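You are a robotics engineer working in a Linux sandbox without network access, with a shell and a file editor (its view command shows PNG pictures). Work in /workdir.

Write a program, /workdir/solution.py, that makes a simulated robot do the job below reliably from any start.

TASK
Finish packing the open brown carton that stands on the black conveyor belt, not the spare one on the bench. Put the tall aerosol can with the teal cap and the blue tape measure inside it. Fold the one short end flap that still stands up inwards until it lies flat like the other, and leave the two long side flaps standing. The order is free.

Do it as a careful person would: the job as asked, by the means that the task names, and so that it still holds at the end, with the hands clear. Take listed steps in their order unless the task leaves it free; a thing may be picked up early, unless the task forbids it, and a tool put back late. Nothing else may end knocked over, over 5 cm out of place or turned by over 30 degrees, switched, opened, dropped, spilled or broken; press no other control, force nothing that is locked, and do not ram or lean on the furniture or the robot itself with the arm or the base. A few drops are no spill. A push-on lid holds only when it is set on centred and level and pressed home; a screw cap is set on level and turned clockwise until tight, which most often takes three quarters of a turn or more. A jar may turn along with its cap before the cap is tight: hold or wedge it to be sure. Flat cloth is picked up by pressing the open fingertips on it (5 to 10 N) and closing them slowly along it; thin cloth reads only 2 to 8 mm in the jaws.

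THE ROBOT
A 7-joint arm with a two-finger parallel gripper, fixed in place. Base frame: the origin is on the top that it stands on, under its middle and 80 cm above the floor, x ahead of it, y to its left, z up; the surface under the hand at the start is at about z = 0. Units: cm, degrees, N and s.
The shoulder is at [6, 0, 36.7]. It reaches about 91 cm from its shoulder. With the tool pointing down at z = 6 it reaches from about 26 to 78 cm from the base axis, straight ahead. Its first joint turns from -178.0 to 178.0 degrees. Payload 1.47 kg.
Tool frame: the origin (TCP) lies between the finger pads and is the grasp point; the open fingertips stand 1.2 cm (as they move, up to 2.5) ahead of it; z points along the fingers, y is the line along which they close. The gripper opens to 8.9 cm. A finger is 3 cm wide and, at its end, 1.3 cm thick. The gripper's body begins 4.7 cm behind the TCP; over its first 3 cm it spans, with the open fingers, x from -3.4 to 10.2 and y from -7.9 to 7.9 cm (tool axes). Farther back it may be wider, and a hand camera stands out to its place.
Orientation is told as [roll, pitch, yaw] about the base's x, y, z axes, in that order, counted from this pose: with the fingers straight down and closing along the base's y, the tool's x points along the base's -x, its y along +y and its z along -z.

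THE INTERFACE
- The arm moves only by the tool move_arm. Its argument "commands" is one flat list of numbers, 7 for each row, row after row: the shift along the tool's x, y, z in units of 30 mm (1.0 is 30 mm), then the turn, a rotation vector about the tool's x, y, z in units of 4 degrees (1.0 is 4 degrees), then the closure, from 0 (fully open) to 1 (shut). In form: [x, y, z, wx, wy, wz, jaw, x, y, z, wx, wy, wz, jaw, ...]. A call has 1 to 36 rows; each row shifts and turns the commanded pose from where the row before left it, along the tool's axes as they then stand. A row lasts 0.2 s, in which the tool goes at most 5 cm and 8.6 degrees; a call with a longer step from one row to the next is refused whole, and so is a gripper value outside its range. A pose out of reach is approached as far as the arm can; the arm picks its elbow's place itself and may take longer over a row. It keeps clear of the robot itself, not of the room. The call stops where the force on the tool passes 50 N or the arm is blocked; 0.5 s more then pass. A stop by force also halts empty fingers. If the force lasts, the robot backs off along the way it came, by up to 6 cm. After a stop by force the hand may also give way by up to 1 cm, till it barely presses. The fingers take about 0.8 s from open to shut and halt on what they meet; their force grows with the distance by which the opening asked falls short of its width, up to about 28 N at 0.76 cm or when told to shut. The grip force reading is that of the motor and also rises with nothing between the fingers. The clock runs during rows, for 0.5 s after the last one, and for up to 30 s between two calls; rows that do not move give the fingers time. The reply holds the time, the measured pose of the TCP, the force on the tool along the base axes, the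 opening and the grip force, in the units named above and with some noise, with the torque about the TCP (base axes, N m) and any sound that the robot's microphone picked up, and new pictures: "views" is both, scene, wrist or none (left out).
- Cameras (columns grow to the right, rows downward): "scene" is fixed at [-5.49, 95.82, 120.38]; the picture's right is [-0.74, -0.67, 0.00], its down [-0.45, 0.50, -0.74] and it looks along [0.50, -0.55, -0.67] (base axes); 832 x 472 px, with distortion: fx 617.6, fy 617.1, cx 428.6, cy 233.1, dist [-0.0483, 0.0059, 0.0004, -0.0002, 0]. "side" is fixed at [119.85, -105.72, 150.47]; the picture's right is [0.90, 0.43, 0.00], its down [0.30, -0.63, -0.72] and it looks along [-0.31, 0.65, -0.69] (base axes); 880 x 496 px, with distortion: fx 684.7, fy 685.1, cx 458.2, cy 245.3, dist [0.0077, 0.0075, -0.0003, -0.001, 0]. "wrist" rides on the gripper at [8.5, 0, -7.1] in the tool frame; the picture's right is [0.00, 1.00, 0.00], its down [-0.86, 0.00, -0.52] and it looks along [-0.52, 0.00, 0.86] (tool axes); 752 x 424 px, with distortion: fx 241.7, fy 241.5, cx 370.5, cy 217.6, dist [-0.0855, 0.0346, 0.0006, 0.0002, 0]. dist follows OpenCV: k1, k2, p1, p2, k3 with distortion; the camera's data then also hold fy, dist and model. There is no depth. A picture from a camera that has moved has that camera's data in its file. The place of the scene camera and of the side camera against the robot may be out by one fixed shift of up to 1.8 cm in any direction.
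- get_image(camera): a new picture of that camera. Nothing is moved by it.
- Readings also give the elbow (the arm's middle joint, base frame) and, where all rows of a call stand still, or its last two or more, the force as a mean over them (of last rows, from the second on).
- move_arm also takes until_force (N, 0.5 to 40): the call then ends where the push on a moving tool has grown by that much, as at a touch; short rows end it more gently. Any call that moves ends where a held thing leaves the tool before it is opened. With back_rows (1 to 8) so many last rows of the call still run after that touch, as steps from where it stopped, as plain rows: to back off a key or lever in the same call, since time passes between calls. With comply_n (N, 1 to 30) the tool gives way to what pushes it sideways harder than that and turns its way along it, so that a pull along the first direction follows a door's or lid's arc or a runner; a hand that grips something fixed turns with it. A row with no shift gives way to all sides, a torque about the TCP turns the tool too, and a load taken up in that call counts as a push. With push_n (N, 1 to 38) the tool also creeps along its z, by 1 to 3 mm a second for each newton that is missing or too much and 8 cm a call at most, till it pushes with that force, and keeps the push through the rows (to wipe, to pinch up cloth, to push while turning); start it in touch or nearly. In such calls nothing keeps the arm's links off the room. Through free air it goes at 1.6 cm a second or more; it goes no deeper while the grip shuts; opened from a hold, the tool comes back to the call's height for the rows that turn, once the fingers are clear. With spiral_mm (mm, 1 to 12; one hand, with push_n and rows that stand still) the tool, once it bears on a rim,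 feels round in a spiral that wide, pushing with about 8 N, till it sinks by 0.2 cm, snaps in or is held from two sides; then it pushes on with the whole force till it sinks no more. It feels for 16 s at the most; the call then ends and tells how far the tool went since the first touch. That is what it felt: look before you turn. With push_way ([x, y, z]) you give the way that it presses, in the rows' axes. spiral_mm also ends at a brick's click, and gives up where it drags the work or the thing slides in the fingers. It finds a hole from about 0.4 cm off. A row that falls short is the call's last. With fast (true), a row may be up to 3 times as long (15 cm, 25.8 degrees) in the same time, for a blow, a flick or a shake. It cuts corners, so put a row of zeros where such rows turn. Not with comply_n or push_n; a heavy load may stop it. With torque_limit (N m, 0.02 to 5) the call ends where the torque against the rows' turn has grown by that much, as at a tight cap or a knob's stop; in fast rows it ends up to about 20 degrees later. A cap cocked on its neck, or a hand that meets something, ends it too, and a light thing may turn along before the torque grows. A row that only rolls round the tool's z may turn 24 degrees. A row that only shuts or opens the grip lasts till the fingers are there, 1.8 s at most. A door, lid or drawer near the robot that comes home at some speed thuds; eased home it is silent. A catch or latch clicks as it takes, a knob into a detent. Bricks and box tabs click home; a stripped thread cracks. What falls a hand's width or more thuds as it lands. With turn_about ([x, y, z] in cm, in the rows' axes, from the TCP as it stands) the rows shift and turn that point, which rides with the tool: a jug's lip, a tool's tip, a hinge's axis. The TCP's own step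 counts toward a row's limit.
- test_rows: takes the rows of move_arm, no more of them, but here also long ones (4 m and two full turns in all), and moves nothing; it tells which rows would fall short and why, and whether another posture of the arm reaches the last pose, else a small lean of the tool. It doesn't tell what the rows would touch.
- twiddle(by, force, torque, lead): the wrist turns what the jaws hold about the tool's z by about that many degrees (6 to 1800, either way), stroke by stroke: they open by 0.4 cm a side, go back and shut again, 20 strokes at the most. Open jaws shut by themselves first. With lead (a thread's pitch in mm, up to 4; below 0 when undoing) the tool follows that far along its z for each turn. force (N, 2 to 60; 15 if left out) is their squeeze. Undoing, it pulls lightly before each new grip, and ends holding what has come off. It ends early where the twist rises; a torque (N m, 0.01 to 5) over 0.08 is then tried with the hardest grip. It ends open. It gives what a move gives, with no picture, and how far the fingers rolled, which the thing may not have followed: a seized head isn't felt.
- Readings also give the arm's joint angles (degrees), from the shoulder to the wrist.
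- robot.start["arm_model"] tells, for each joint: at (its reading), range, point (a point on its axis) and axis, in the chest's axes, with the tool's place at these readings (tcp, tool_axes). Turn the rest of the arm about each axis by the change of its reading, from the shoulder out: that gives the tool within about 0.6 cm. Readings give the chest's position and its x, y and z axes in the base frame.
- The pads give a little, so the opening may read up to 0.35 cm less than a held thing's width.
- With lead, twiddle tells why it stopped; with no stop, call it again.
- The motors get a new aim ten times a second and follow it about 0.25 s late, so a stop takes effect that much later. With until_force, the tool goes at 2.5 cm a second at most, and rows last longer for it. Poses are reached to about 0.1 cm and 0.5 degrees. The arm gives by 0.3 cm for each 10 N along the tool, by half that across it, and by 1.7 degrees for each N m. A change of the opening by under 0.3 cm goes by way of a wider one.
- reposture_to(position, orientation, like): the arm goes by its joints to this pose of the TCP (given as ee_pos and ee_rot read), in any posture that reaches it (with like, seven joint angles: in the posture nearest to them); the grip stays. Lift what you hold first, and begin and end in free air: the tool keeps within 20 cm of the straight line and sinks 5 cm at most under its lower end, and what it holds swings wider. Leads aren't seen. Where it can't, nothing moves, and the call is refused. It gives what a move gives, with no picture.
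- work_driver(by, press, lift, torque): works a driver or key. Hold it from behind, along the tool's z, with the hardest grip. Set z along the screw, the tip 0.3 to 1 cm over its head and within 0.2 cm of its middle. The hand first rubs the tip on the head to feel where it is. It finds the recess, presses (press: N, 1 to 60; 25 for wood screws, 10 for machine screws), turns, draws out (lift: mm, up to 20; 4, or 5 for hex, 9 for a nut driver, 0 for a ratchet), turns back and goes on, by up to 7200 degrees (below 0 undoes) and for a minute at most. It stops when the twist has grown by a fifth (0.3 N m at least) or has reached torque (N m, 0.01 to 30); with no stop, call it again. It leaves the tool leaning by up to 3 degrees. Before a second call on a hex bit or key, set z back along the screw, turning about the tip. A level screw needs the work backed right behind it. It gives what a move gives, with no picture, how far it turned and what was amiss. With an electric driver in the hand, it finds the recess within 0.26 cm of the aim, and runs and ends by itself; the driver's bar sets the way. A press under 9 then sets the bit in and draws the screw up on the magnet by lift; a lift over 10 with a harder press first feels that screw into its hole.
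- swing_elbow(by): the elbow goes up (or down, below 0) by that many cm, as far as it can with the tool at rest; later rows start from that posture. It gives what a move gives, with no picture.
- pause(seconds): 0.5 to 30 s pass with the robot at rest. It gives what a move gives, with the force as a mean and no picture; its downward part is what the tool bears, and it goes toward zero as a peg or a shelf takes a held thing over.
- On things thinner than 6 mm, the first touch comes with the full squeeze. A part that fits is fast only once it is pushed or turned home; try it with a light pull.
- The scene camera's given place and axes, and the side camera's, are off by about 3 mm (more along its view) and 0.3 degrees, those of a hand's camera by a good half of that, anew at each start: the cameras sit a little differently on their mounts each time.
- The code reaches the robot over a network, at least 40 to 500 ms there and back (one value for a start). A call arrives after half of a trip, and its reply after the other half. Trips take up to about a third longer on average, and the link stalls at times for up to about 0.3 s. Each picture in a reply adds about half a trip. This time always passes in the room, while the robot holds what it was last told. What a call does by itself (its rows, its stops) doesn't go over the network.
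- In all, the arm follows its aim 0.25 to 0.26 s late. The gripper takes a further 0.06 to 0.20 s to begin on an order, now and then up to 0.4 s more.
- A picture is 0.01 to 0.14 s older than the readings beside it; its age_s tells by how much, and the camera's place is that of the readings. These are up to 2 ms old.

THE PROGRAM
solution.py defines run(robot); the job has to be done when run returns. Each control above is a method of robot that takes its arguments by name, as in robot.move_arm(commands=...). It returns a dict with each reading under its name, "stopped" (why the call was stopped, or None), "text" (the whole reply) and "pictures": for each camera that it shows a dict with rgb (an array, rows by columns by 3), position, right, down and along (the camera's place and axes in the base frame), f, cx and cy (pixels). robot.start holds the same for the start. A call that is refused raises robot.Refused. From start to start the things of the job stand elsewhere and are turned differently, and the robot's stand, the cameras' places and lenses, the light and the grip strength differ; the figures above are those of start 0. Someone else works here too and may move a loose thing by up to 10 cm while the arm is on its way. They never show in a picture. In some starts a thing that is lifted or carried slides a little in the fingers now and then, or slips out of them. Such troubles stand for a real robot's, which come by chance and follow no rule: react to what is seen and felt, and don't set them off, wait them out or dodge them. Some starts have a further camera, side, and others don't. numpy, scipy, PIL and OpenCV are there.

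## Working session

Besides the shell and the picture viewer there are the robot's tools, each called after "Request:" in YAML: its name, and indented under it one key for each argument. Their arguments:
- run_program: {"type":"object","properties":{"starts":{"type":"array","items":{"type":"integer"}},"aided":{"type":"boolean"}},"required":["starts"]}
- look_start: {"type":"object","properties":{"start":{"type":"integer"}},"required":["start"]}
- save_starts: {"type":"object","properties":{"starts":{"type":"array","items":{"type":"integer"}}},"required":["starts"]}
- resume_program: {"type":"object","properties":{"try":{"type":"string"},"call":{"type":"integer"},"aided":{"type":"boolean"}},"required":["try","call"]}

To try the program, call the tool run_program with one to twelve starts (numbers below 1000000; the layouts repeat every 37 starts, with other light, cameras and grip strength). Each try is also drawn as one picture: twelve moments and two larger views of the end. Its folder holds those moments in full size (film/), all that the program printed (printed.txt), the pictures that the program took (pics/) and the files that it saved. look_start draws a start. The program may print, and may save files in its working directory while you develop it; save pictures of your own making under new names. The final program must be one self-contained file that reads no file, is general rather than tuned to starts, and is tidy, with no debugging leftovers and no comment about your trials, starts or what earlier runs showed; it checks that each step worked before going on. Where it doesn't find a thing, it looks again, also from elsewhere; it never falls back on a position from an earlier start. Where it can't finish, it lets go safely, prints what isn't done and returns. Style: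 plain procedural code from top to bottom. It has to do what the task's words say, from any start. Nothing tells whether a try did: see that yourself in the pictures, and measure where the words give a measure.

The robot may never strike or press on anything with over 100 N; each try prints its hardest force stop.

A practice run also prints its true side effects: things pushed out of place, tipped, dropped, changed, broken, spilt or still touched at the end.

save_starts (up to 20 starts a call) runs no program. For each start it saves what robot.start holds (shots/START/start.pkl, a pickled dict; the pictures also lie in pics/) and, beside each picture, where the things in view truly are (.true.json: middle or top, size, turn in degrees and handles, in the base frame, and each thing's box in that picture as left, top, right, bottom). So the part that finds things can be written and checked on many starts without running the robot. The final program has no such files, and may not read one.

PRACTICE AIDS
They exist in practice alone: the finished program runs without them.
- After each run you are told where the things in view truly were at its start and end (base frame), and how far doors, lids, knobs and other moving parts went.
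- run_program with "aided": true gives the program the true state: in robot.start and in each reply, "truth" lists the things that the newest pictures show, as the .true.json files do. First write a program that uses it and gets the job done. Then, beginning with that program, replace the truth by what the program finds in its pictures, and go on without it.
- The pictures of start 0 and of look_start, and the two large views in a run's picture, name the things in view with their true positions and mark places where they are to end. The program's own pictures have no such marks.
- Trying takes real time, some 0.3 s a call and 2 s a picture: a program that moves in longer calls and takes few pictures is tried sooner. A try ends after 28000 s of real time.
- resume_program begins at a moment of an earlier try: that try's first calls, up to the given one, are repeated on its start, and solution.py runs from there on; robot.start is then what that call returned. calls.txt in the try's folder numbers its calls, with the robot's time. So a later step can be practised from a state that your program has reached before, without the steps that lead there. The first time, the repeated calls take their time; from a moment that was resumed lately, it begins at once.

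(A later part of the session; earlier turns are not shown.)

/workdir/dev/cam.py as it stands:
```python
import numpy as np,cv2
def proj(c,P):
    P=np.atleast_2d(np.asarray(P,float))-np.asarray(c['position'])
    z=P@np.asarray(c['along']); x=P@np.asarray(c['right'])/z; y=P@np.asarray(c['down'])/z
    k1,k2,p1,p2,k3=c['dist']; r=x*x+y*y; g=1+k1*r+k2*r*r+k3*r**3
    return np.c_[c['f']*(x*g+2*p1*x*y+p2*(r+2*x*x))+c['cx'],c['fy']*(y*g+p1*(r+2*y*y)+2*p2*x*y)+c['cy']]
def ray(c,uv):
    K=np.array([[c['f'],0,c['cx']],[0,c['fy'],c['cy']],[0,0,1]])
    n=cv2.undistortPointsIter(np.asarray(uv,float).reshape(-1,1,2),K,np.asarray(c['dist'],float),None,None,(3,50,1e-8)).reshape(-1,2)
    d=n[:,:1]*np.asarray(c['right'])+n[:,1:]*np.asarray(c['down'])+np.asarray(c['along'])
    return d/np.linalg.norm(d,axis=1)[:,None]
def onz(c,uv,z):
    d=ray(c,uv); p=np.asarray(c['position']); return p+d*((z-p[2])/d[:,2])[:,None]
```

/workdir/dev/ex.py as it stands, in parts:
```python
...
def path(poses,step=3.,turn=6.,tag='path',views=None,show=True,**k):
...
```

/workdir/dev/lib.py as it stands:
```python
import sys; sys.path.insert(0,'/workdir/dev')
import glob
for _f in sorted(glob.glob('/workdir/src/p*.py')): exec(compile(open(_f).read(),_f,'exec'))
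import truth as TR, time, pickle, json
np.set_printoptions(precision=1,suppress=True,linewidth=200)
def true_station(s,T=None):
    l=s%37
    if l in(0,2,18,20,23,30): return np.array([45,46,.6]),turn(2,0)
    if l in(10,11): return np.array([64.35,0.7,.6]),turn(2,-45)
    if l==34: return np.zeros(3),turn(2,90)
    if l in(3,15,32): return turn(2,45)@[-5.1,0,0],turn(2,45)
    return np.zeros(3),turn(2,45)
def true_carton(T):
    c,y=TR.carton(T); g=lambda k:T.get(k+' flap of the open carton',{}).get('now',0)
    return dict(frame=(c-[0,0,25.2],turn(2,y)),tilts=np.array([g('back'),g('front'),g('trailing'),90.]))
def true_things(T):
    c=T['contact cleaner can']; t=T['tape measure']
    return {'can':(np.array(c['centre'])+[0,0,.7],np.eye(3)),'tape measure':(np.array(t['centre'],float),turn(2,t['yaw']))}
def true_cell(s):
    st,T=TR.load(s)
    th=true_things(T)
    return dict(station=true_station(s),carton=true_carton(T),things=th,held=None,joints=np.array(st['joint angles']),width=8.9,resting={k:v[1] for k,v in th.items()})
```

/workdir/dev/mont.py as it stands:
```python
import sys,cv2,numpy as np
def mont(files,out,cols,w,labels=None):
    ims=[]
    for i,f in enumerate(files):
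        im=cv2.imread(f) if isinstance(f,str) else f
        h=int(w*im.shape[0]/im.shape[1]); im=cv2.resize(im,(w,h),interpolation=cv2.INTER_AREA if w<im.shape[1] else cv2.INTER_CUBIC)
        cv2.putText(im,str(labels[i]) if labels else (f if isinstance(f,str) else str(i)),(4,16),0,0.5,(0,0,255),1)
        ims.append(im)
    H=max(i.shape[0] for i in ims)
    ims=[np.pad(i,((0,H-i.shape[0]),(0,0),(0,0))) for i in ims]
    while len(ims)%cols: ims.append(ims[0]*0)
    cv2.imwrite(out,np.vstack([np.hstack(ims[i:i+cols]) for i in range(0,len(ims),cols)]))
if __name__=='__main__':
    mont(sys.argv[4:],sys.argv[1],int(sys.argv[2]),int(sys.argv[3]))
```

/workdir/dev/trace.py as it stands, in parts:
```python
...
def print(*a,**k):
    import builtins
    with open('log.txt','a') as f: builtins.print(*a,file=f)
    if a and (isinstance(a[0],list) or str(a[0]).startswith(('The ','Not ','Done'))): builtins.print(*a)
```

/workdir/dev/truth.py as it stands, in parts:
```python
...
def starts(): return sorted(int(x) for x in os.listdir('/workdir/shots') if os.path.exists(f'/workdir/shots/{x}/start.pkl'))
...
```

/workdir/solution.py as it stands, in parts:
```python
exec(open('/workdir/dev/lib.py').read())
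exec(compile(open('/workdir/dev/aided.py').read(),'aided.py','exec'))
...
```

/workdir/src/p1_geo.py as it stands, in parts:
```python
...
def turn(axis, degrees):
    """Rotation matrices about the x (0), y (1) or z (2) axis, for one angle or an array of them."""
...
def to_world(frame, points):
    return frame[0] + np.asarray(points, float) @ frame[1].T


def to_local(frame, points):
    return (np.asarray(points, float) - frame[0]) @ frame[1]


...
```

```bash
cd /workdir; f(){ cut -c1-210 runs/$1/log.txt | grep -v '^plan_\|moved 0.0$' | sed 's/stopped in row [0-9]*: the force on the tool[ a-z]*/FORCE/'; }; echo == 1; f 010_start1 | head -40; echo == 10; f 010_start10 | head -40;  echo == 20; f 010_start20
```

```text
== 1
   ! posture off [ 5.5  0.2 -5.1 -0.2 -0.4  0.1  0.3] like [-37.4  -6.6  20.5  82.1 -26.2  99.3 128.6] from [-40.7  -3.8   5.4  85.    0.4  98.8 144.8]
   ! posture off [-5.5 -0.4  4.8  0.3  0.5 -0.4 -0.5] like [ 12.5  -7.4  16.9  81.8 -22.5  99.7 125.1] from [-11.1  -6.9  18.8  81.8 -24.1  99.6 126.4]
   ! posture off [-5.1 -0.5  4.1  0.4  1.  -0.6 -0.5] like [ 36.3  -7.9  17.7  81.7 -20.4  99.8 123. ] from [  7.   -7.8  21.7  82.1 -22.   99.3 124.6]
   carton [45.3 -2.8  0. ] 13.3 [-3. -2.  3. 90.] 
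   ! refused it found no way there; nothing moved from [ 29.9 -27.9  12.9  88.1   7.8 108.  -34.3] to [  33.7  -31.    23.8   89.8    4.1  106.5 -104.1]
travel [] -> False 4.2s
    tape measure [40.1, -52.8, 2.7] -99.0 1 
    can [48.6, -45.8, 7.5] -129.0 0 
can_pack_here [] -> True 8.7s
The tape measure slipped out of the fingers.
   ! t 56.8 stopped in row 11: the held thing left the to at [39.97, -52.73, 16.29] aim [ 40.1 -52.8  20.2] F [-0.3, 0.2, -0.1] w 0.0 []
pick ['tape measure'] -> False 23.8s
    tape measure [40.1, -50.0, 2.7] -104.0 1 moved 2.8
pick ['tape measure'] -> True 25.1s
The tape measure slipped out of the fingers.
   ! t 95.2 the held thing left the tool; the commanded p at [56.02, -36.37, 34.91] aim [ 55.9 -36.4  34.8] F [-0.9, -0.1, 0.7] w 0.02 ['heard: thud']
travel [] -> False 4.9s
put_in [] -> False 8.2s
   ! posture off [ 10.7   0.1 -10.8   0.1   0.5  -0.3  -0.4] like [-46.8   1.5  -0.2 119.2 -15.2  46.9 154. ] from [-37.6  11.   -4.3 104.5  -6.7  53.1 104.2]
    tape measure [34.2, -48.2, 1.0] -105.0 90 moved 6.4
pick ['tape measure'] -> True 25.9s
   ! posture off [-6.1 -0.1  6.1  0.  -0.5  0.1  0.3] like [-15.    3.  -18.8 112.5  -7.6  47.7  67.4] from [-39.7  16.5 -10.4 108.7  -2.4  47.1  53.6]
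   ! posture off [-5.4  1.   4.1  0.   3.1 -0.5 -2.4] like [ 59.6 -24.9 -26.2 125.4 -16.2  55.3 106.3] from [ 26.  -14.5 -24.3 119.7 -12.4  51.   89. ]
   ! posture off [-5.4  1.1  3.9  0.2  3.4 -0.7 -2.8] like [ 84.1 -32.1 -24.8 130.  -18.4  58.7 119.4] from [ 54.2 -23.9 -22.1 125.4 -13.1  54.8 103.9]
    in hand [ 0.2 -0.   1.7] 111 expected [0. 0. 1.] 6.72
   ! t 153.7 FORCE[31.86, 33.49, 5.0] aim [31.8 33.5  2.3] F [0.4, -0.2, -2.4] w 6.72 []
set_down [] -> True 30.1s
put_in [] -> True 58.3s
    tape measure [32.2, 33.1, 2.4] -52.0 90 moved 1.7
pack ['tape measure'] -> True 190.4s
   ! posture off [-5.4  1.9  4.4  0.3  2.  -1.8 -1. ] like [ 38.8 -12.9 -65.5 126.  -56.4  56.6 139. ] from [ 48.9 -18.9 -41.1 125.8 -41.8  65.3 116.3]
   ! posture off [ 11.7   0.3 -11.8  -0.3   0.3   0.1  -0.4] like [ 13.2  -0.1 -45.7 114.4 -41.   58.3 103.7] from [ 33.3 -11.  -61.  126.4 -54.7  54.7 138.1]
pick ['can'] -> True 25.0s
   ! posture off [-5.  -0.1  5.7 -0.1 -1.1  0.1  0.8] like [  2.6  10.5 -11.2  87.8  -7.7  78.2  25.3] from [-23.7  21.1  -3.9  83.7  -4.1  73.3  12.9]
   ! posture off [-12.8   0.1  12.9  -0.2  -0.    0.4   0.2] like [ 26.5  -0.3 -15.6  92.1 -12.3  83.   38.3] from [-2.4 10.4 -5.5 87.7 -8.8 78.3 26.1]
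   ! posture off [-8.3  0.3  7.5  0.1  0.8 -0.2 -1. ] like [ 42.5  -7.5 -18.5  95.  -15.3  86.2  46.9] from [ 13.7  -0.2  -2.7  91.9 -12.3  83.4  38.5]
   ! posture off [-6.5  1.4  3.8  0.3  2.6 -1.1 -2.1] like [ 90.4 -29.2 -27.2 103.7 -24.5  95.8  72.8] from [ 62.6 -17.9 -20.1  99.5 -18.8  90.6  58.8]
   ! posture off [-7.2  2.6  2.9  0.5  3.5 -2.1 -3.3] like [114.3 -40.1 -31.6 108.1 -29.1 100.6  85.7] from [ 83.9 -27.8 -23.4 104.  -21.9  94.7  70.7]
    in hand [-0.1  0.   5.8] 8 expected [-0.   0.   4.7] 6.54
   ! t 223.0 FORCE[26.64, 27.27, 15.06] aim [26.7 27.4 13.3] F [0.2, -0.6, -3.9] w 6.54 []
== 10
   carton [29.9 -2.8  0. ] -30.7 [ 0.  0.  3. 90.] 
   ! posture off [-6.3 -0.5  7.2  0.1 -1.5 -0.7  0.9] like [ -9.1   6.3 -30.5  87.9  48.3  47.4 -28.3] from [ -3.6  -6.8 -12.4  96.1  45.6  69.  -70.2]
    tape measure [32.6, -43.6, 3.3] 6.0 1 
    can [39.2, -62.2, 8.1] -178.0 0 
can_pack_here [] -> False 4.0s
   carton [ 5.4 -9.4  0.8] -28.6 [ -3.9  -1.3 -32.7  90. ] moved 5.5
slide_carton [] -> True 86.3s
can_pack_here [] -> True 8.6s
   ! posture off [ 13.5   0.3 -13.5  -0.    0.3   0.1  -0.2] like [-46.9   1.1 -17.6 126.6   8.4  45.2 -96.9] from [ -29.6  -10.1  -37.9  131.1    7.    47.9 -115.9]
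The tape measure slipped out of the fingers.
   ! t 123.6 stopped in row 13: the held thing left the to at [32.51, -43.15, 20.31] aim [ 32.4 -43.3  20.9] F [0.0, -1.4, 0.5] w 0.02 []
pick ['tape measure'] -> False 25.9s
    tape measure [31.2, -39.4, 1.6] -17.0 90 moved 4.7
pick ['tape measure'] -> False 2.4s
pick ['tape measure'] -> False 1.9s
pick ['tape measure'] -> False 3.0s
pick ['tape measure'] -> False 2.0s
pick ['tape measure'] -> False 2.6s
pick ['tape measure'] -> False 2.1s
pick ['tape measure'] -> False 2.2s
pack ['tape measure'] -> False 121.6s
pick ['can'] -> True 28.9s
    in hand [-0.   0.1  8.9] 0 expected [-0.2  0.   4.8] 6.45
   ! t 233.2 FORCE[54.85, -3.86, 18.99] aim [54.9 -3.8 18.3] F [-0.3, -0.7, -2.0] w 6.45 []
set_down [] -> True 36.8s
put_in [] -> True 60.8s
    can [55.1, -3.9, 10.0] 168.0 2 moved 3.5
pack ['can'] -> True 107.5s
   carton [ 5.1 -9.1  0.6] -28.6 [ -3.9  -1.3 -32.7  90. ] moved 0.5
fold [] -> True 62.8s
   carton [29.1 -3.1  0. ] -29.4 [-3.8  0.6 89.6 90. ] moved 1.4
slide_carton [] -> True 60.9s
[False, True] True 1.2556112869085028
== 20
   carton [25.3 11.6  0. ] 44.6 [ 0.  0.  3. 90.] 
    tape measure [53.4, -9.6, 3.3] -137.0 1 
    can [88.9, -11.7, 8.1] 8.0 0 
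can_pack_here [] -> False 10.3s
   ! t 68.9  at [52.66, 27.22, 35.75] aim [52.  27.3 35.2] F [5.7, -1.7, 4.4] w 0.36 []
   carton [14.4  3.7  0. ] 43.8 [ -3.    0.9 -28.5  90. ] moved 5.8
slide_carton [] -> True 77.7s
can_pack_here [] -> False 2.4s
   carton [10.6  1.3  0.7] 40.5 [ -5.4   0.9 -58.5  90. ] moved 17.4
slide_carton [] -> True 62.5s
can_pack_here [] -> True 5.9s
   ! posture off [ 8.1  0.2 -8.1 -0.   0.8  0.  -0.5] like [ -3.    2.6 -12.  127.5   1.7  47.1  58.3] from [  5.6  -6.5 -24.1 131.7   3.8  49.3  -9.3]
pick ['tape measure'] -> True 29.5s
    in hand [-0.  -0.   1.5] 34 expected [0.  0.  1.5] 3.21
   ! t 206.7 FORCE[52.35, 50.22, 6.79] aim [52.3 50.2  5.8] F [0.4, 0.7, -2.4] w 3.21 []
set_down [] -> True 30.2s
put_in [] -> True 49.3s
    tape measure [52.3, 50.3, 5.1] -94.0 1 moved 0.2
pack ['tape measure'] -> True 106.9s
pick ['can'] -> True 24.8s
   ! t 266.6 FORCE[67.74, -12.22, 15.02] aim [ 67.8 -12.2  13.8] F [-0.5, -0.3, -2.6] w 6.62 []
set_down [] -> True 14.2s
park [] -> True 25.7s
    can [67.8, -12.2, 8.1] 29.0 0 moved 0.1
pick ['can'] -> True 20.8s
   ! posture off [-3.3 -0.1  5.   0.  -2.1  0.   1.1] like [24.6 20.3 -6.5 58.2  0.7 85.  -8.4] from [ 7.5 24.3 -6.1 64.8  0.6 77.6  4.6]
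   carton [10.3  1.4  0.6] 40.5 [ -5.4   0.9 -58.5  90. ] moved 0.3
    in hand [-0.   0.1  5.7] 11 expected [0.  0.  4.7] 6.62
   ! t 328.8 FORCE[47.75, 41.23, 15.59] aim [47.8 41.2 14.4] F [-0.3, 1.2, -2.5] w 6.62 []
set_down [] -> True 37.9s
put_in [] -> True 57.1s
    can [47.5, 41.4, 10.0] 129.0 2 moved 0.4
pack ['can'] -> True 152.8s
   carton [9.5 1.7 0.4] 40.5 [ -5.4   0.9 -58.6  90. ] moved 0.9
fold [] -> True 53.1s
fold [] -> False 3.6s
fold [] -> False 4.1s
fold [] -> False 3.1s
   ! posture off [-6.8 -0.1  6.2 -0.1  1.3 -0.  -0.7] like [ 51.8  -7.    9.7 101.1  -8.   61.4  -6.6] from [ 37.9 -14.9  20.5  98.7  -4.   58.  -40.6]
   ! posture off [-20.7  -0.2  20.8   0.4  -0.4  -0.2   0.6] like [ 65.8   0.9  -1.1 103.4 -12.   64.8  27.5] from [ 45.   -7.1  15.9 101.   -6.7  61.4  -7.3]
slide_carton [] -> False 8.4s
   ! posture off [-21.   -0.2  21.2   0.3  -0.4  -0.2   0.4] like [ 66.1   0.9  -1.5 103.4 -12.   64.8  27.5] from [ 45.1   0.7  19.7 103.7 -12.4  64.6  27.9]
slide_carton [] -> False 9.0s
   ! posture off [-20.7  -0.2  20.9   0.3  -0.4  -0.2   0.4] like [ 65.8   0.9  -1.2 103.4 -12.   64.8  27.5] from [ 45.1   0.7  19.7 103.7 -12.4  64.6  27.9]
slide_carton [] -> False 9.3s
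   ! posture off [-20.8  -0.2  21.    0.3  -0.4  -0.2   0.4] like [ 65.9   0.9  -1.3 103.4 -12.   64.8  27.5] from [ 45.1   0.7  19.7 103.7 -12.4  64.6  27.9]
slide_carton [] -> False 9.2s
fold [] -> False 3.9s
fold [] -> False 3.5s
fold [] -> False 4.6s
fold [] -> False 4.6s
[True, True] False 19.728593732680785
```

```bash
cd /workdir; grep -h 'refused\|posture off\|^route' runs/010_*/log.txt | cut -c1-220 | head -40; echo; grep -H 'plan_fold' runs/010_start{4,30,33}/log.txt | cut -c1-120; grep -c thud runs/010_*/log.txt
```

```text
   ! posture off [ 5.5  0.2 -5.1 -0.2 -0.4  0.1  0.3] like [-37.4  -6.6  20.5  82.1 -26.2  99.3 128.6] from [-40.7  -3.8   5.4  85.    0.4  98.8 144.8]
   ! posture off [-5.5 -0.4  4.8  0.3  0.5 -0.4 -0.5] like [ 12.5  -7.4  16.9  81.8 -22.5  99.7 125.1] from [-11.1  -6.9  18.8  81.8 -24.1  99.6 126.4]
   ! posture off [-5.1 -0.5  4.1  0.4  1.  -0.6 -0.5] like [ 36.3  -7.9  17.7  81.7 -20.4  99.8 123. ] from [  7.   -7.8  21.7  82.1 -22.   99.3 124.6]
   ! refused it found no way there; nothing moved from [ 29.9 -27.9  12.9  88.1   7.8 108.  -34.3] to [  33.7  -31.    23.8   89.8    4.1  106.5 -104.1]
   ! posture off [ 10.7   0.1 -10.8   0.1   0.5  -0.3  -0.4] like [-46.8   1.5  -0.2 119.2 -15.2  46.9 154. ] from [-37.6  11.   -4.3 104.5  -6.7  53.1 104.2]
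   ! posture off [-6.1 -0.1  6.1  0.  -0.5  0.1  0.3] like [-15.    3.  -18.8 112.5  -7.6  47.7  67.4] from [-39.7  16.5 -10.4 108.7  -2.4  47.1  53.6]
   ! posture off [-5.4  1.   4.1  0.   3.1 -0.5 -2.4] like [ 59.6 -24.9 -26.2 125.4 -16.2  55.3 106.3] from [ 26.  -14.5 -24.3 119.7 -12.4  51.   89. ]
   ! posture off [-5.4  1.1  3.9  0.2  3.4 -0.7 -2.8] like [ 84.1 -32.1 -24.8 130.  -18.4  58.7 119.4] from [ 54.2 -23.9 -22.1 125.4 -13.1  54.8 103.9]
   ! posture off [-5.4  1.9  4.4  0.3  2.  -1.8 -1. ] like [ 38.8 -12.9 -65.5 126.  -56.4  56.6 139. ] from [ 48.9 -18.9 -41.1 125.8 -41.8  65.3 116.3]
   ! posture off [ 11.7   0.3 -11.8  -0.3   0.3   0.1  -0.4] like [ 13.2  -0.1 -45.7 114.4 -41.   58.3 103.7] from [ 33.3 -11.  -61.  126.4 -54.7  54.7 138.1]
   ! posture off [-5.  -0.1  5.7 -0.1 -1.1  0.1  0.8] like [  2.6  10.5 -11.2  87.8  -7.7  78.2  25.3] from [-23.7  21.1  -3.9  83.7  -4.1  73.3  12.9]
   ! posture off [-12.8   0.1  12.9  -0.2  -0.    0.4   0.2] like [ 26.5  -0.3 -15.6  92.1 -12.3  83.   38.3] from [-2.4 10.4 -5.5 87.7 -8.8 78.3 26.1]
   ! posture off [-8.3  0.3  7.5  0.1  0.8 -0.2 -1. ] like [ 42.5  -7.5 -18.5  95.  -15.3  86.2  46.9] from [ 13.7  -0.2  -2.7  91.9 -12.3  83.4  38.5]
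   ! posture off [-6.5  1.4  3.8  0.3  2.6 -1.1 -2.1] like [ 90.4 -29.2 -27.2 103.7 -24.5  95.8  72.8] from [ 62.6 -17.9 -20.1  99.5 -18.8  90.6  58.8]
   ! posture off [-7.2  2.6  2.9  0.5  3.5 -2.1 -3.3] like [114.3 -40.1 -31.6 108.1 -29.1 100.6  85.7] from [ 83.9 -27.8 -23.4 104.  -21.9  94.7  70.7]
   ! posture off [-6.3 -0.5  7.2  0.1 -1.5 -0.7  0.9] like [ -9.1   6.3 -30.5  87.9  48.3  47.4 -28.3] from [ -3.6  -6.8 -12.4  96.1  45.6  69.  -70.2]
   ! posture off [ 13.5   0.3 -13.5  -0.    0.3   0.1  -0.2] like [-46.9   1.1 -17.6 126.6   8.4  45.2 -96.9] from [ -29.6  -10.1  -37.9  131.1    7.    47.9 -115.9]
   ! posture off [ 8.2 -0.4 -7.4  0.4 -0.8 -0.4  0.5] like [ -38.6   -4.   -11.    73.5   10.3  101.1 -131.1] from [ -14.7  -10.9  -15.3   82.     4.3  101.7 -131.9]
   ! posture off [-10.1   0.1   9.2   0.1   0.6   0.2  -0.7] like [  -8.9   -4.   -17.3   75.3   15.9  101.5 -132.3] from [ -30.4   -4.4  -18.4   73.9    9.5  100.7 -130.6]
   ! posture off [-11.3  -0.   10.9  -0.    0.5   0.2  -0.4] like [  31.1   -3.2  -15.4   78.    27.7  103.1 -135.5] from [   9.4   -3.6  -16.2   76.4   21.2  102.4 -133.7]
   ! posture off [-6.  -0.2  5.2  0.1  1.1 -0.1 -0.9] like [ 56.8  -9.4   9.4  93.9  -0.5  86.4 -39.7] from [ 33.9 -16.6  29.8  84.1   1.2  92.3 -87.1]
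   ! posture off [-18.2   0.1  17.7  -0.1   0.8  -0.   -0.6] like [ 79.6  -2.2 -10.9 103.8  -2.2  80.5   7.8] from [ 50.8  -9.6  14.6  94.    0.6  86.3 -40.6]
   ! posture off [ 7.3 -0.1 -6.9 -0.2 -0.7  0.3  0.5] like [ -5.7  -3.9 -12.5 112.2 -15.5  52.3 110. ] from [ 19.4  -7.8  -7.9 106.3  -9.2  61.   76.7]
   ! posture off [-9.4 -0.2  9.8  0.1 -0.6  0.1  0.2] like [  3.2   4.  -13.7  91.3 -11.4  70.9 117.5] from [-25.2  10.3  -8.4  89.8  -8.4  68.4 107.7]
   ! posture off [-5.1 -0.2  5.3  0.2 -0.4  0.   0.3] like [ 62.8   5.6  -4.4  91.7 -17.4  72.  130.8] from [ 28.8   2.9  -7.4  92.1 -14.8  71.7 125.1]
   ! posture off [-8.2  0.2  8.8 -0.3 -1.   0.4  0.4] like [ 67.7   6.4  -3.7  90.6 -17.2  69.5  54.4] from [ 60.6   5.5  -2.3  92.  -17.3  71.7 130.7]
   ! posture off [ 7.6  0.2 -7.9 -0.4  0.6  0.3 -0.4] like [ 41.8   1.9   7.6  91.9 -13.4  71.   14.1] from [ 59.5   6.6   5.1  90.3 -18.2  69.9  54.9]
   ! posture off [ 16.4   0.2 -16.4  -0.2  -0.2   0.2   0.2] like [ 22.7  -1.1   8.3  93.9  -7.9  71.1 -27.4] from [ 49.4   2.1  -0.3  91.5 -12.8  71.3  13.7]
   ! posture off [ 25.2  -0.  -25.   -0.1  -0.4  -0.    0.1] like [  1.4  -1.1   6.   96.7  -1.3  69.3 -69.9] from [ 39.1  -0.9  -8.1  93.7  -8.1  71.3 -27.2]
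   ! posture off [ 5.3  0.2 -5.4 -0.3  0.3  0.3 -0.4] like [ -22.1    1.8    0.7  100.1    6.3   65.8 -113.4] from [ 26.6  -1.1 -19.   96.6  -1.7  69.3 -69.8]
   ! posture off [-12.8  -0.   12.6   0.1   0.2   0.1  -0. ] like [42.3 -0.3  9.9 67.6  2.9 72.5 58.8] from [19.   5.3 12.9 66.8  2.2 72.7 37.5]
   ! posture off [-19.1   0.2  19.4  -0.2  -0.5   0.3  -0. ] like [52.2  0.8  6.8 73.   3.  71.4 82.5] from [29.5 -0.3 22.5 67.7  3.1 72.6 58.8]
   ! posture off [-8.4 -0.2  9.2  0.3 -1.4  0.   0.6] like [ 65.6   6.4  -2.4  89.5 -14.8  70.8  49.7] from [ 55.8   6.    1.5  81.3   2.9  69.7 107.7]
   ! posture off [-5.6  0.3  6.4 -0.  -1.5 -0.3  0.7] like [ 11.9   8.7  13.2  78.6  19.7  61.  -46.4] from [ -9.   10.2  13.1  79.   45.   67.3 -47.3]
   ! posture off [-5.3  0.4  6.  -0.5 -1.5  0.5  1. ] like [ 32.8   7.2  13.3  78.3  -5.6  54.7 -45.6] from [  6.3   9.   19.6  78.6  18.2  60.7 -45.7]
   ! posture off [ 5.2  0.1 -5.3  0.  -1.  -0.   0.5] like [-16.6  -7.8  -0.2 147.1  -0.   40.7   9.3] from [ -9.4 -23.1   7.4 152.2 -11.9  54.6  83.2]
   ! posture off [ 7.5  0.1 -7.4 -0.1 -0.4 -0.   0.3] like [  1.   -1.  -16.2 131.3  -7.8  13.9  14.2] from [ 22.1 -11.  -12.2 128.   -8.2  22.   16.2]
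   ! posture off [ 7.  -0.1 -7.3  0.2  0.8 -0.4 -0.7] like [ -8.1   5.3   5.8 104.5 -14.1  59.6 155.3] from [-3.7 14.6 -2.6 98.8 -9.4 55.7 95.7]
   ! posture off [-7.7  0.1  8.3 -0.2 -0.9  0.2  0.4] like [ 20.    3.8  -0.2  86.5  -9.2  62.  -60.1] from [  0.8  16.3   3.9  79.2  -8.7  65.7 -24.8]
   ! posture off [-5.  -0.   5.9  0.  -1.6 -0.3  0.7] like [ 31.7   9.6  -7.9  72.6  16.3  69.8 -38.1] from [ 12.6   9.  -10.4  75.9  40.7  72.9 -30.5]

runs/010_start4/log.txt:plan_fold [] -> None 1.7s
runs/010_start4/log.txt:plan_fold [] -> None 2.4s
runs/010_start4/log.txt:plan_fold [] -> None 1.5s
runs/010_start4/log.txt:plan_fold [] -> None 1.4s
runs/010_start4/log.txt:plan_fold [] -> None 1.3s
runs/010_start4/log.txt:plan_fold [] -> None 2.1s
runs/010_start4/log.txt:plan_fold [] -> None 1.5s
runs/010_start4/log.txt:plan_fold [] -> None 1.9s
runs/010_start30/log.txt:plan_fold [] -> None 1.3s
runs/010_start30/log.txt:plan_fold [] -> None 2.5s
runs/010_start30/log.txt:plan_fold [] -> None 2.4s
runs/010_start30/log.txt:plan_fold [] -> None 1.4s
runs/010_start30/log.txt:plan_fold [] -> None 1.6s
runs/010_start30/log.txt:plan_fold [] -> None 1.7s
runs/010_start30/log.txt:plan_fold [] -> None 1.4s
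runs/010_start30/log.txt:plan_fold [] -> None 1.1s
runs/010_start33/log.txt:plan_fold [] -> None 2.2s
runs/010_start33/log.txt:plan_fold [] -> None 1.6s
runs/010_start33/log.txt:plan_fold [] -> None 2.5s
runs/010_start33/log.txt:plan_fold [] -> None 2.0s
runs/010_start33/log.txt:plan_fold [] -> None 1.9s
runs/010_start33/log.txt:plan_fold [] -> None 1.7s
runs/010_start33/log.txt:plan_fold [] -> None 1.6s
runs/010_start33/log.txt:plan_fold [] -> None 1.3s
runs/010_start1/log.txt:2
runs/010_start10/log.txt:0
runs/010_start12/log.txt:0
runs/010_start2/log.txt:2
runs/010_start20/log.txt:0
runs/010_start23/log.txt:1
runs/010_start30/log.txt:0
runs/010_start33/log.txt:1
runs/010_start34/log.txt:1
runs/010_start4/log.txt:0
runs/010_start6/log.txt:0
runs/010_start9/log.txt:2
```

```bash
cd /workdir; cat > dev/shots.py <<'E'
from lib import *
import cam as CAM
from mont import mont
def load(run):
    S=pickle.load(open(f'/workdir/runs/{run}/shots.pkl','rb'))
    for s in S:
        for p in s['pics'].values(): p['rgb']=cv2.imdecode(p['rgb'],1)
    return S
def startof(run): return int(run.split('start')[-1])
def ortho(p,st,xs,ys,z,k=8):
    X,Y=np.meshgrid(np.arange(*xs,1/k),np.arange(ys[1],ys[0],-1/k)); P=to_world(st,vec(X,Y,z)).reshape(-1,3)
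    uv=CAM.proj(p,P).astype(np.float32); d=(P-p['position']); bad=(d@p['along'])<0.3*norm(d,axis=1); uv[bad]=-9
    uv=uv.reshape(X.shape+(2,)); return cv2.remap(p['rgb'],uv[...,0],uv[...,1],cv2.INTER_CUBIC)[...,::-1].copy()
def grid(im,xs,ys,k=8,step=10):
    for x in range(int(np.ceil(xs[0]/step))*step,xs[1],step):
        u=int((x-xs[0])*k); cv2.line(im,(u,0),(u,im.shape[0]),(0,255,0),1); cv2.putText(im,str(x),(u+2,im.shape[0]-4),0,.4,(0,0,255),1)
    for y in range(int(np.ceil(ys[0]/step))*step,ys[1],step):
        v=int((ys[1]-y)*k); cv2.line(im,(0,v),(im.shape[1],v),(0,255,0),1); cv2.putText(im,str(y),(2,v-2),0,.4,(0,0,255),1)
    return im
E
cat > /tmp/a.py <<'E'
import sys; sys.path.insert(0,'/workdir/dev')
from shots import *
ims=[];lab=[]
for run in ['010_start20','010_start30','010_start2','010_start23','010_start10','009_start0']:
    S=load(run); st=true_station(startof(run)); tgt=to_world(st,(0,-21,0))
    c=[(norm(s['pics']['wrist']['position']-tgt),i) for i,s in enumerate(S[:4]) if (s['pics']['wrist']['along']@(tgt-s['pics']['wrist']['position']))/norm(s['pics']['wrist']['position']-tgt)>.8]
    i=min(c)[1] if c else 1
    ims.append(grid(ortho(S[i]['pics']['wrist'],st,(-35,45),(-56,-6),0),(-35,45),(-56,-6))); lab.append(f"{run} {to_local(st,S[i]['pics']['wrist']['position'])}")
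mont(ims,'/tmp/m.png',2,640,lab)
E
python /tmp/a.py
```

```text
(no output)
```

View /tmp/m.png

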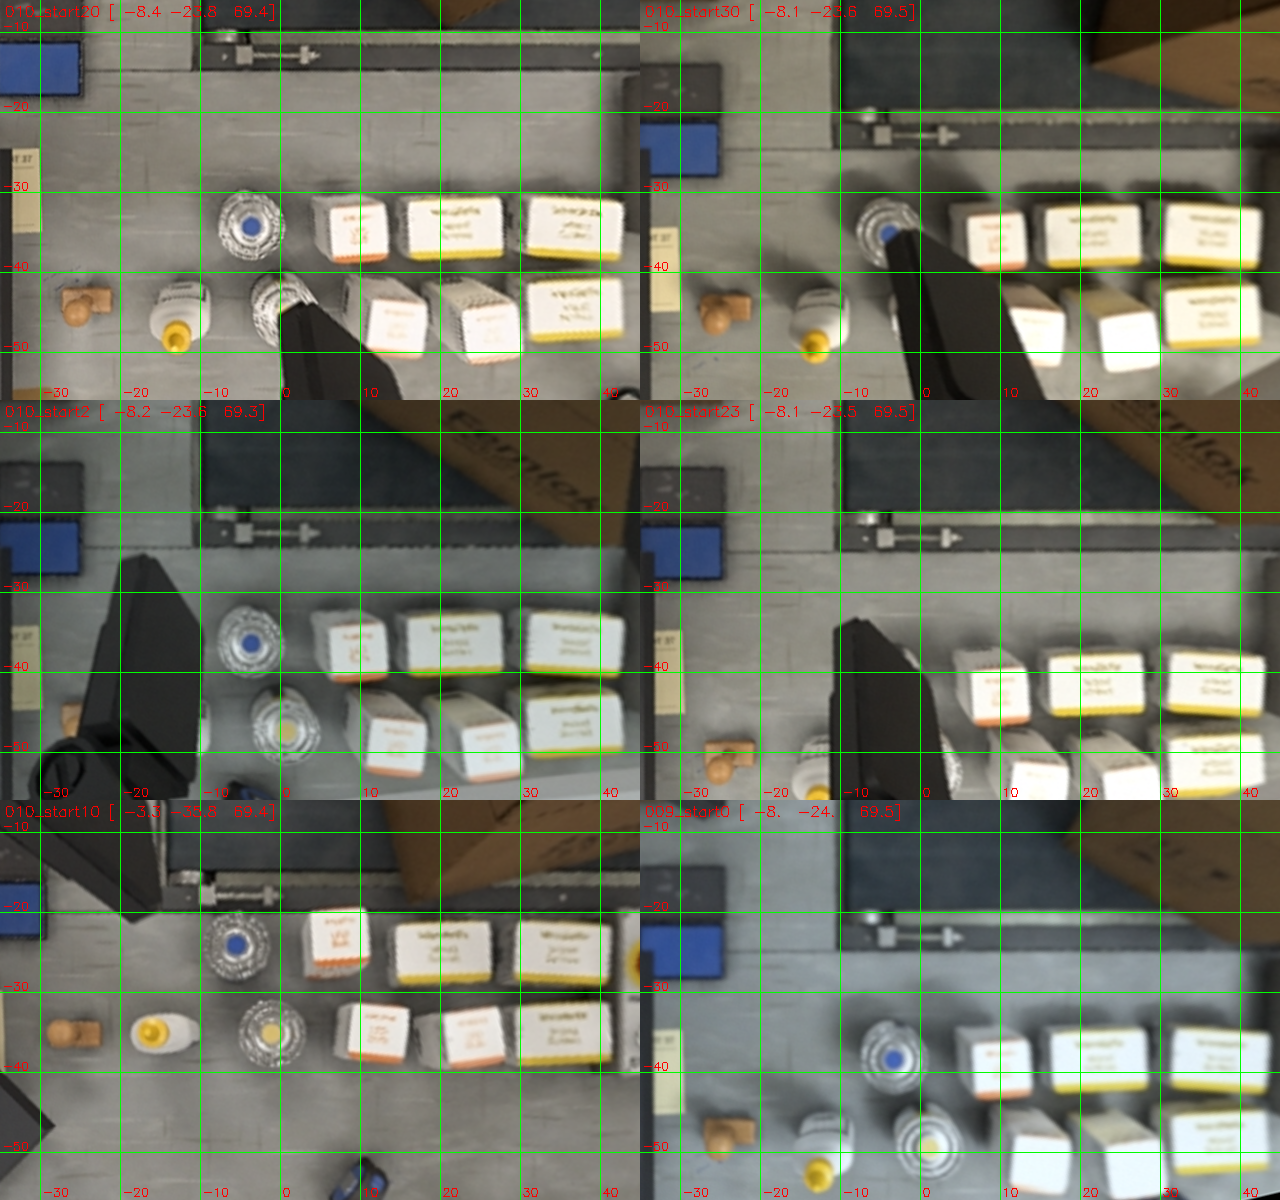

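```bash
cd /workdir; cat > /tmp/a.py <<'E'
import sys; sys.path.insert(0,'/workdir/dev')
from shots import *
np.set_printoptions(precision=2)
L={}
for s in TR.starts(): L.setdefault(s%37,{}).update(TR.load(s)[1])
for f in glob.glob('/workdir/runs/0*/shots.pkl'):
    S=pickle.load(open(f,'rb')); L[startof(f.split('/')[-2])%37].update(S[-1]['T'])
names=set(k for T in L.values() for k in T); print(names)
for l,T in sorted(L.items()):
    st=true_station(l); o=[l]
    for k in ['arm tip roller','main switch','start button','leading flap of the spare carton','front flap of the spare carton']:
        if k in T: o+=[k.split()[0]+k.split()[-1][:3],to_local(st,T[k].get('pivot',T[k]['centre'])).round(1)]
    print(*o)
E
python /tmp/a.py
```

```text
{'back flap of the open carton', 'tape measure', 'speed dial', 'rubber stamp', 'craft glue bottle', 'box of wood screws', 'front flap of the spare carton', 'small wax polish tin', 'arm button', 'packing slip', 'small enamel tin', 'lid', 'contact cleaner can', 'ink pad', 'reset button', 'jog button', 'leading flap of the open carton', 'back flap of the spare carton', 'rear emergency stop', 'trailing flap of the spare carton', 'trailing flap of the open carton', 'arm tip roller', 'spare carton', 'start button', 'main switch', 'open carton', 'light bulb box', 'front flap of the open carton', 'air valve', 'stop button', 'leading flap of the spare carton', 'folding arm'}
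0 mainswi [ 47.  -32.    5.4] startbut [ 46.5 -40.5   6. ] leadingcar [-25.2   6.   24.6] frontcar [-43.   -5.8  25. ]
1 armrol [71.1  0.  49.5]
2 mainswi [ 47.  -32.    5.4] startbut [ 46.5 -40.5   6. ] leadingcar [-25.2   6.   24.6] frontcar [-43.   -5.8  25. ]
3 armrol [71.1  0.  49.5] mainswi [ 47.1 -31.    5.4] startbut [ 46.6 -39.5   6. ]
4 armrol [71.1  0.  49.5] mainswi [ 47.  -31.    5.4] startbut [ 46.5 -39.5   6. ]
5 armrol [71.1  0.  49.5]
6 armrol [71.1  0.  49.5] mainswi [ 47.  -31.    5.4] startbut [ 46.5 -39.5   6. ]
7
8 armrol [71.1  0.  49.5]
9 armrol [71.1  0.  49.5] startbut [ 46.5 -39.5   6. ]
10 mainswi [ 42.  -27.    5.4] startbut [ 41.5 -35.5   6. ] leadingcar [-30.2  11.   24.6] frontcar [-48.   -0.8  25. ]
11
12 armrol [71.1  0.  49.5]
13 mainswi [ 47.  -31.    5.4]
14 armrol [71.1  0.  49.5]
15 armrol [71.1  0.  49.5]
16 armrol [71.1  0.  49.5]
17
18 leadingcar [-25.2   6.   24.6] frontcar [-43.   -5.8  25. ]
19
20 mainswi [ 47.  -22.    5.4] startbut [ 46.5 -30.5   6. ] leadingcar [-25.2  16.   24.6] frontcar [-43.    4.2  25. ]
22 armrol [71.1  0.  49.5]
23 mainswi [ 47.  -32.    5.4] startbut [ 46.5 -40.5   6. ] leadingcar [-25.2   6.   24.6] frontcar [-43.   -5.8  25. ]
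24
25 armrol [71.1  0.  49.5]
26
27 armrol [71.1  0.  49.5]
28
29
30 mainswi [ 47.  -32.    5.4] startbut [ 46.5 -40.5   6. ] leadingcar [-25.2   6.   24.6] frontcar [-43.   -5.8  25. ]
31
32 armrol [71.1  0.  49.5] mainswi [ 47.1 -31.    5.4]
33 armrol [71.1  0.  49.5] mainswi [ 47.  -31.    5.4] startbut [ 46.5 -39.5   6. ]
34 armrol [71.1  0.  49.5] mainswi [ 47.  -31.    5.4] startbut [ 46.5 -39.5   6. ]
35
36
```

```bash
cd /workdir; python - <<'E'
s=open('dev/lib.py').read()
s=s.replace("""    if l in(0,2,18,20,23,30): return np.array([45,46,.6]),turn(2,0)
    if l in(10,11): return np.array([64.35,0.7,.6]),turn(2,-45)
""","""    if l==20: return np.array([45,55,.6]),turn(2,0)
    if l in(0,2,18,20,23,30): return np.array([45,45,.6]),turn(2,0)
    if l in(10,11): return np.array([63.64,7.07,.6]),turn(2,-45)
""")
open('dev/lib.py','w').write(s)
E
cat > /tmp/a.py <<'E'
import sys; sys.path.insert(0,'/workdir/dev')
from shots import *
ims=[];lab=[]
for run in ['010_start1','010_start33','010_start10','010_start34']:
    S=load(run)
    for i in range(3): ims.append(S[i]['pics']['wrist']['rgb'][...,::-1].copy()); lab.append(run+S[i]['tag'])
mont(ims,'/tmp/m.png',3,560,lab)
E
python /tmp/a.py
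```

```text
(no output)
```

View /tmp/m.png

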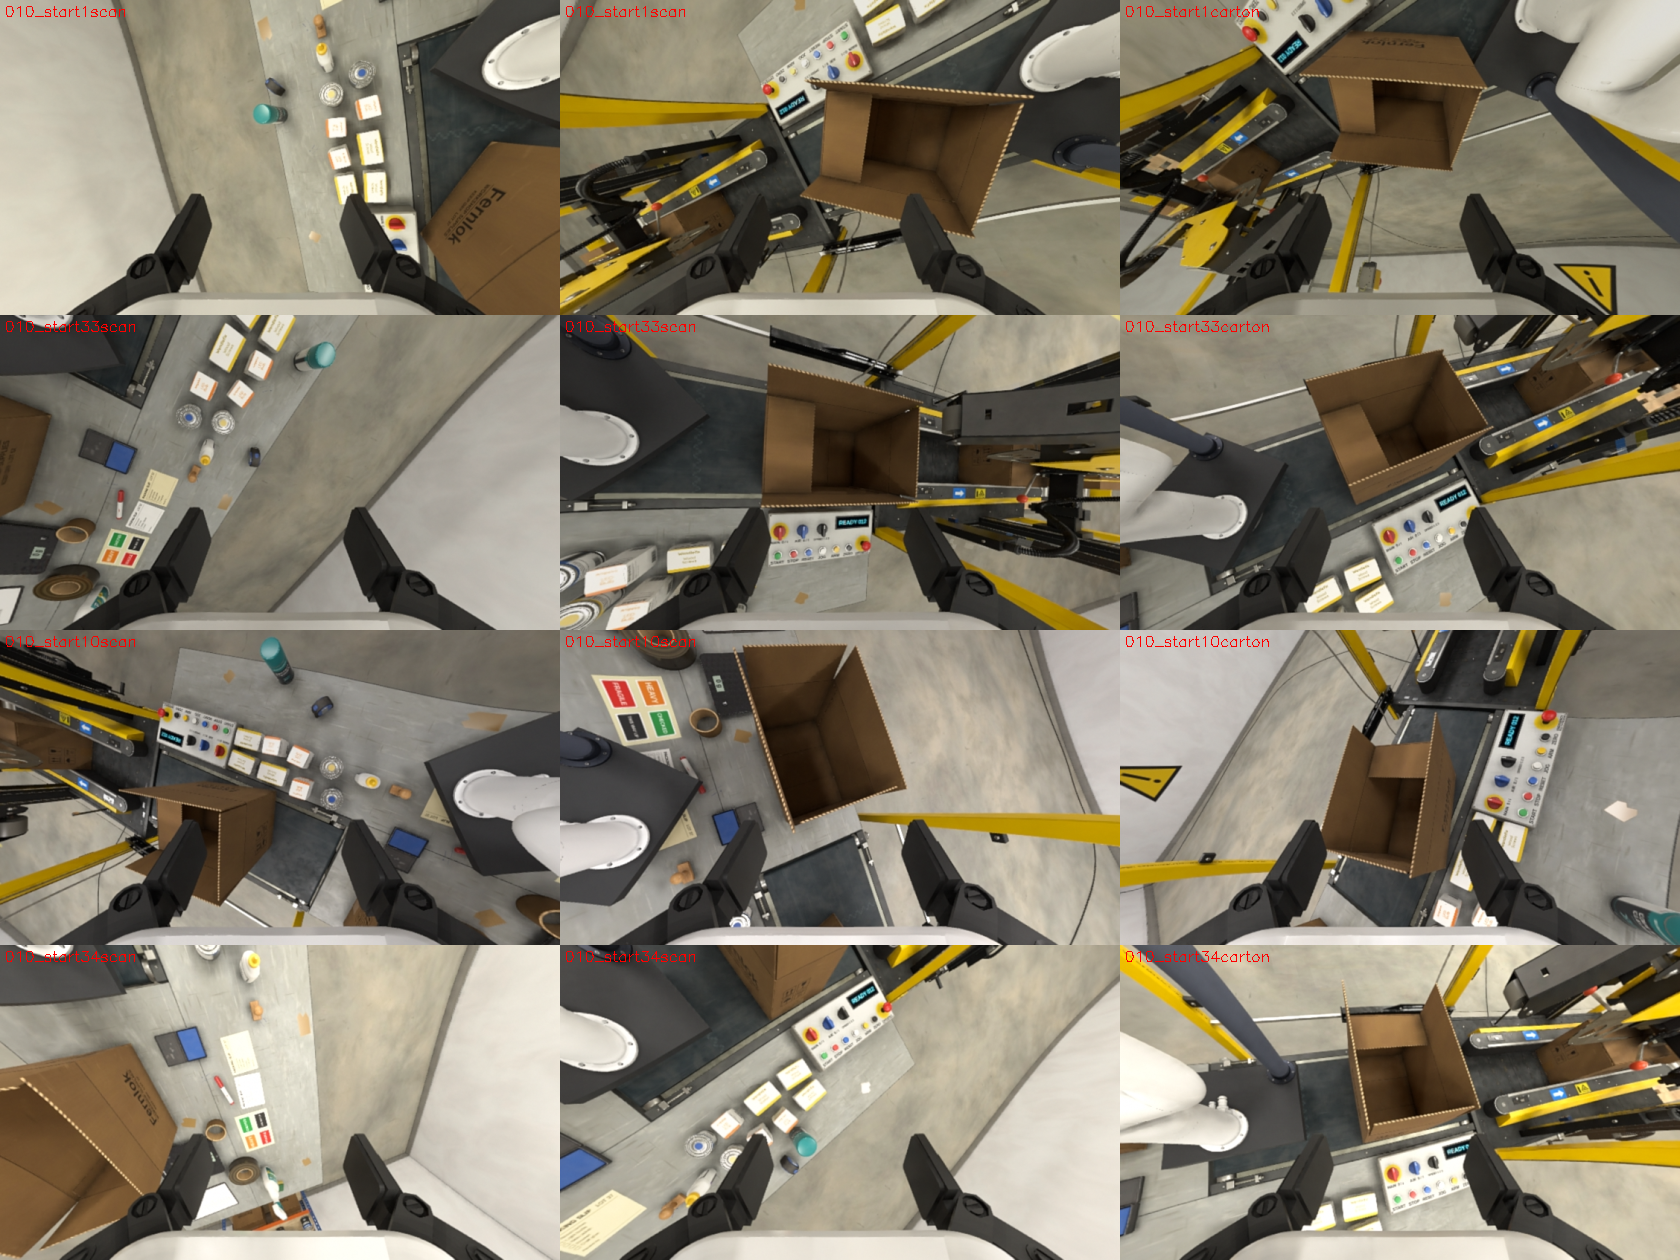

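```bash
cd /workdir; cat > /tmp/a.py <<'E'
import sys; sys.path.insert(0,'/workdir/dev')
from shots import *
ims=[];lab=[]
for run in ['010_start1','010_start33','010_start10','010_start2','010_start20','010_start9']:
    S=load(run); seen={}
    for s in S:
        for nm,key in(('can','contact cleaner can'),('tape measure','tape measure')):
            if s['tag'].endswith(nm):
                t=s['T'][key]; ins=t['centre'][1]>-8 ; k=(s['tag'],ins,t['tilt']>45)
                if k in seen: continue
                seen[k]=1; p=s['pics']['wrist']; u,v=CAM.proj(p,t['centre'])[0].astype(int); r=60 if nm=='can' else 40
                im=np.pad(p['rgb'],((r,r),(r,r),(0,0)))[v:v+2*r,u:u+2*r,::-1].copy(); ims.append(im); lab.append(run[9:]+s['tag'][:9])
mont(ims,'/tmp/m.png',8,200,lab)
E
python /tmp/a.py
```

```text
Traceback (most recent call last):
  File "/tmp/a.py", line 13, in <module>
    mont(ims,'/tmp/m.png',8,200,lab)
    ~~~~^^^^^^^^^^^^^^^^^^^^^^^^^^^^
  File "/workdir/dev/mont.py", line 6, in mont
    h=int(w*im.shape[0]/im.shape[1]); im=cv2.resize(im,(w,h),interpolation=cv2.INTER_AREA if w<im.shape[1] else cv2.INTER_CUBIC)
                                         ~~~~~~~~~~^^^^^^^^^^^^^^^^^^^^^^^^^^^^^^^^^^^^^^^^^^^^^^^^^^^^^^^^^^^^^^^^^^^^^^^^^^^^^
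cv2.error: OpenCV(4.12.0) /io/opencv/modules/imgproc/src/resize.cpp:4208: error: (-215:Assertion failed) !ssize.empty() in function 'resize'
```

View /tmp/m.png

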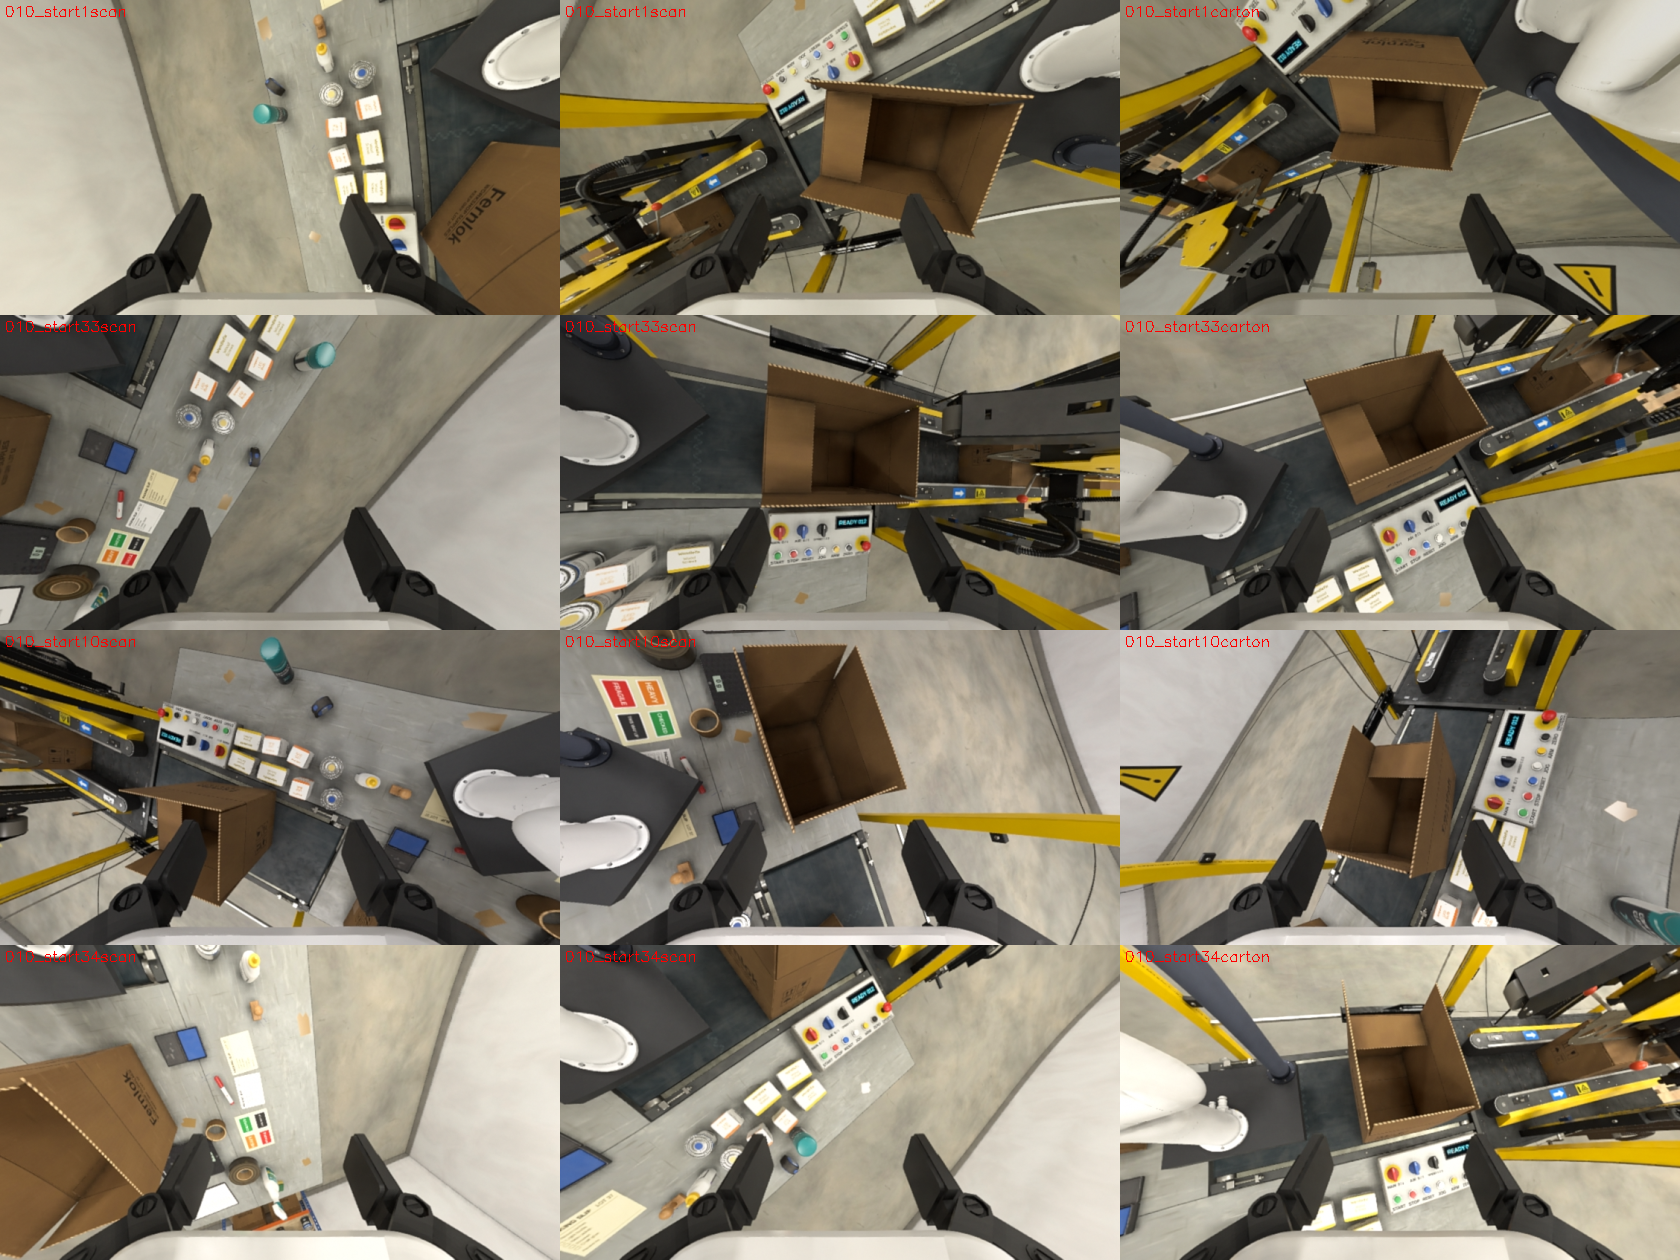

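```bash
cd /workdir; sed -i 's/ims.append(im); lab/ims.append(im if im.shape[:2]==(2*r,2*r) else np.zeros((9,9,3),np.uint8)); lab/; s#/tmp/m.png#/tmp/m2.png#; s/,8,200,/,8,170,/' /tmp/a.py; python /tmp/a.py && echo ok
```

```text
ok
```

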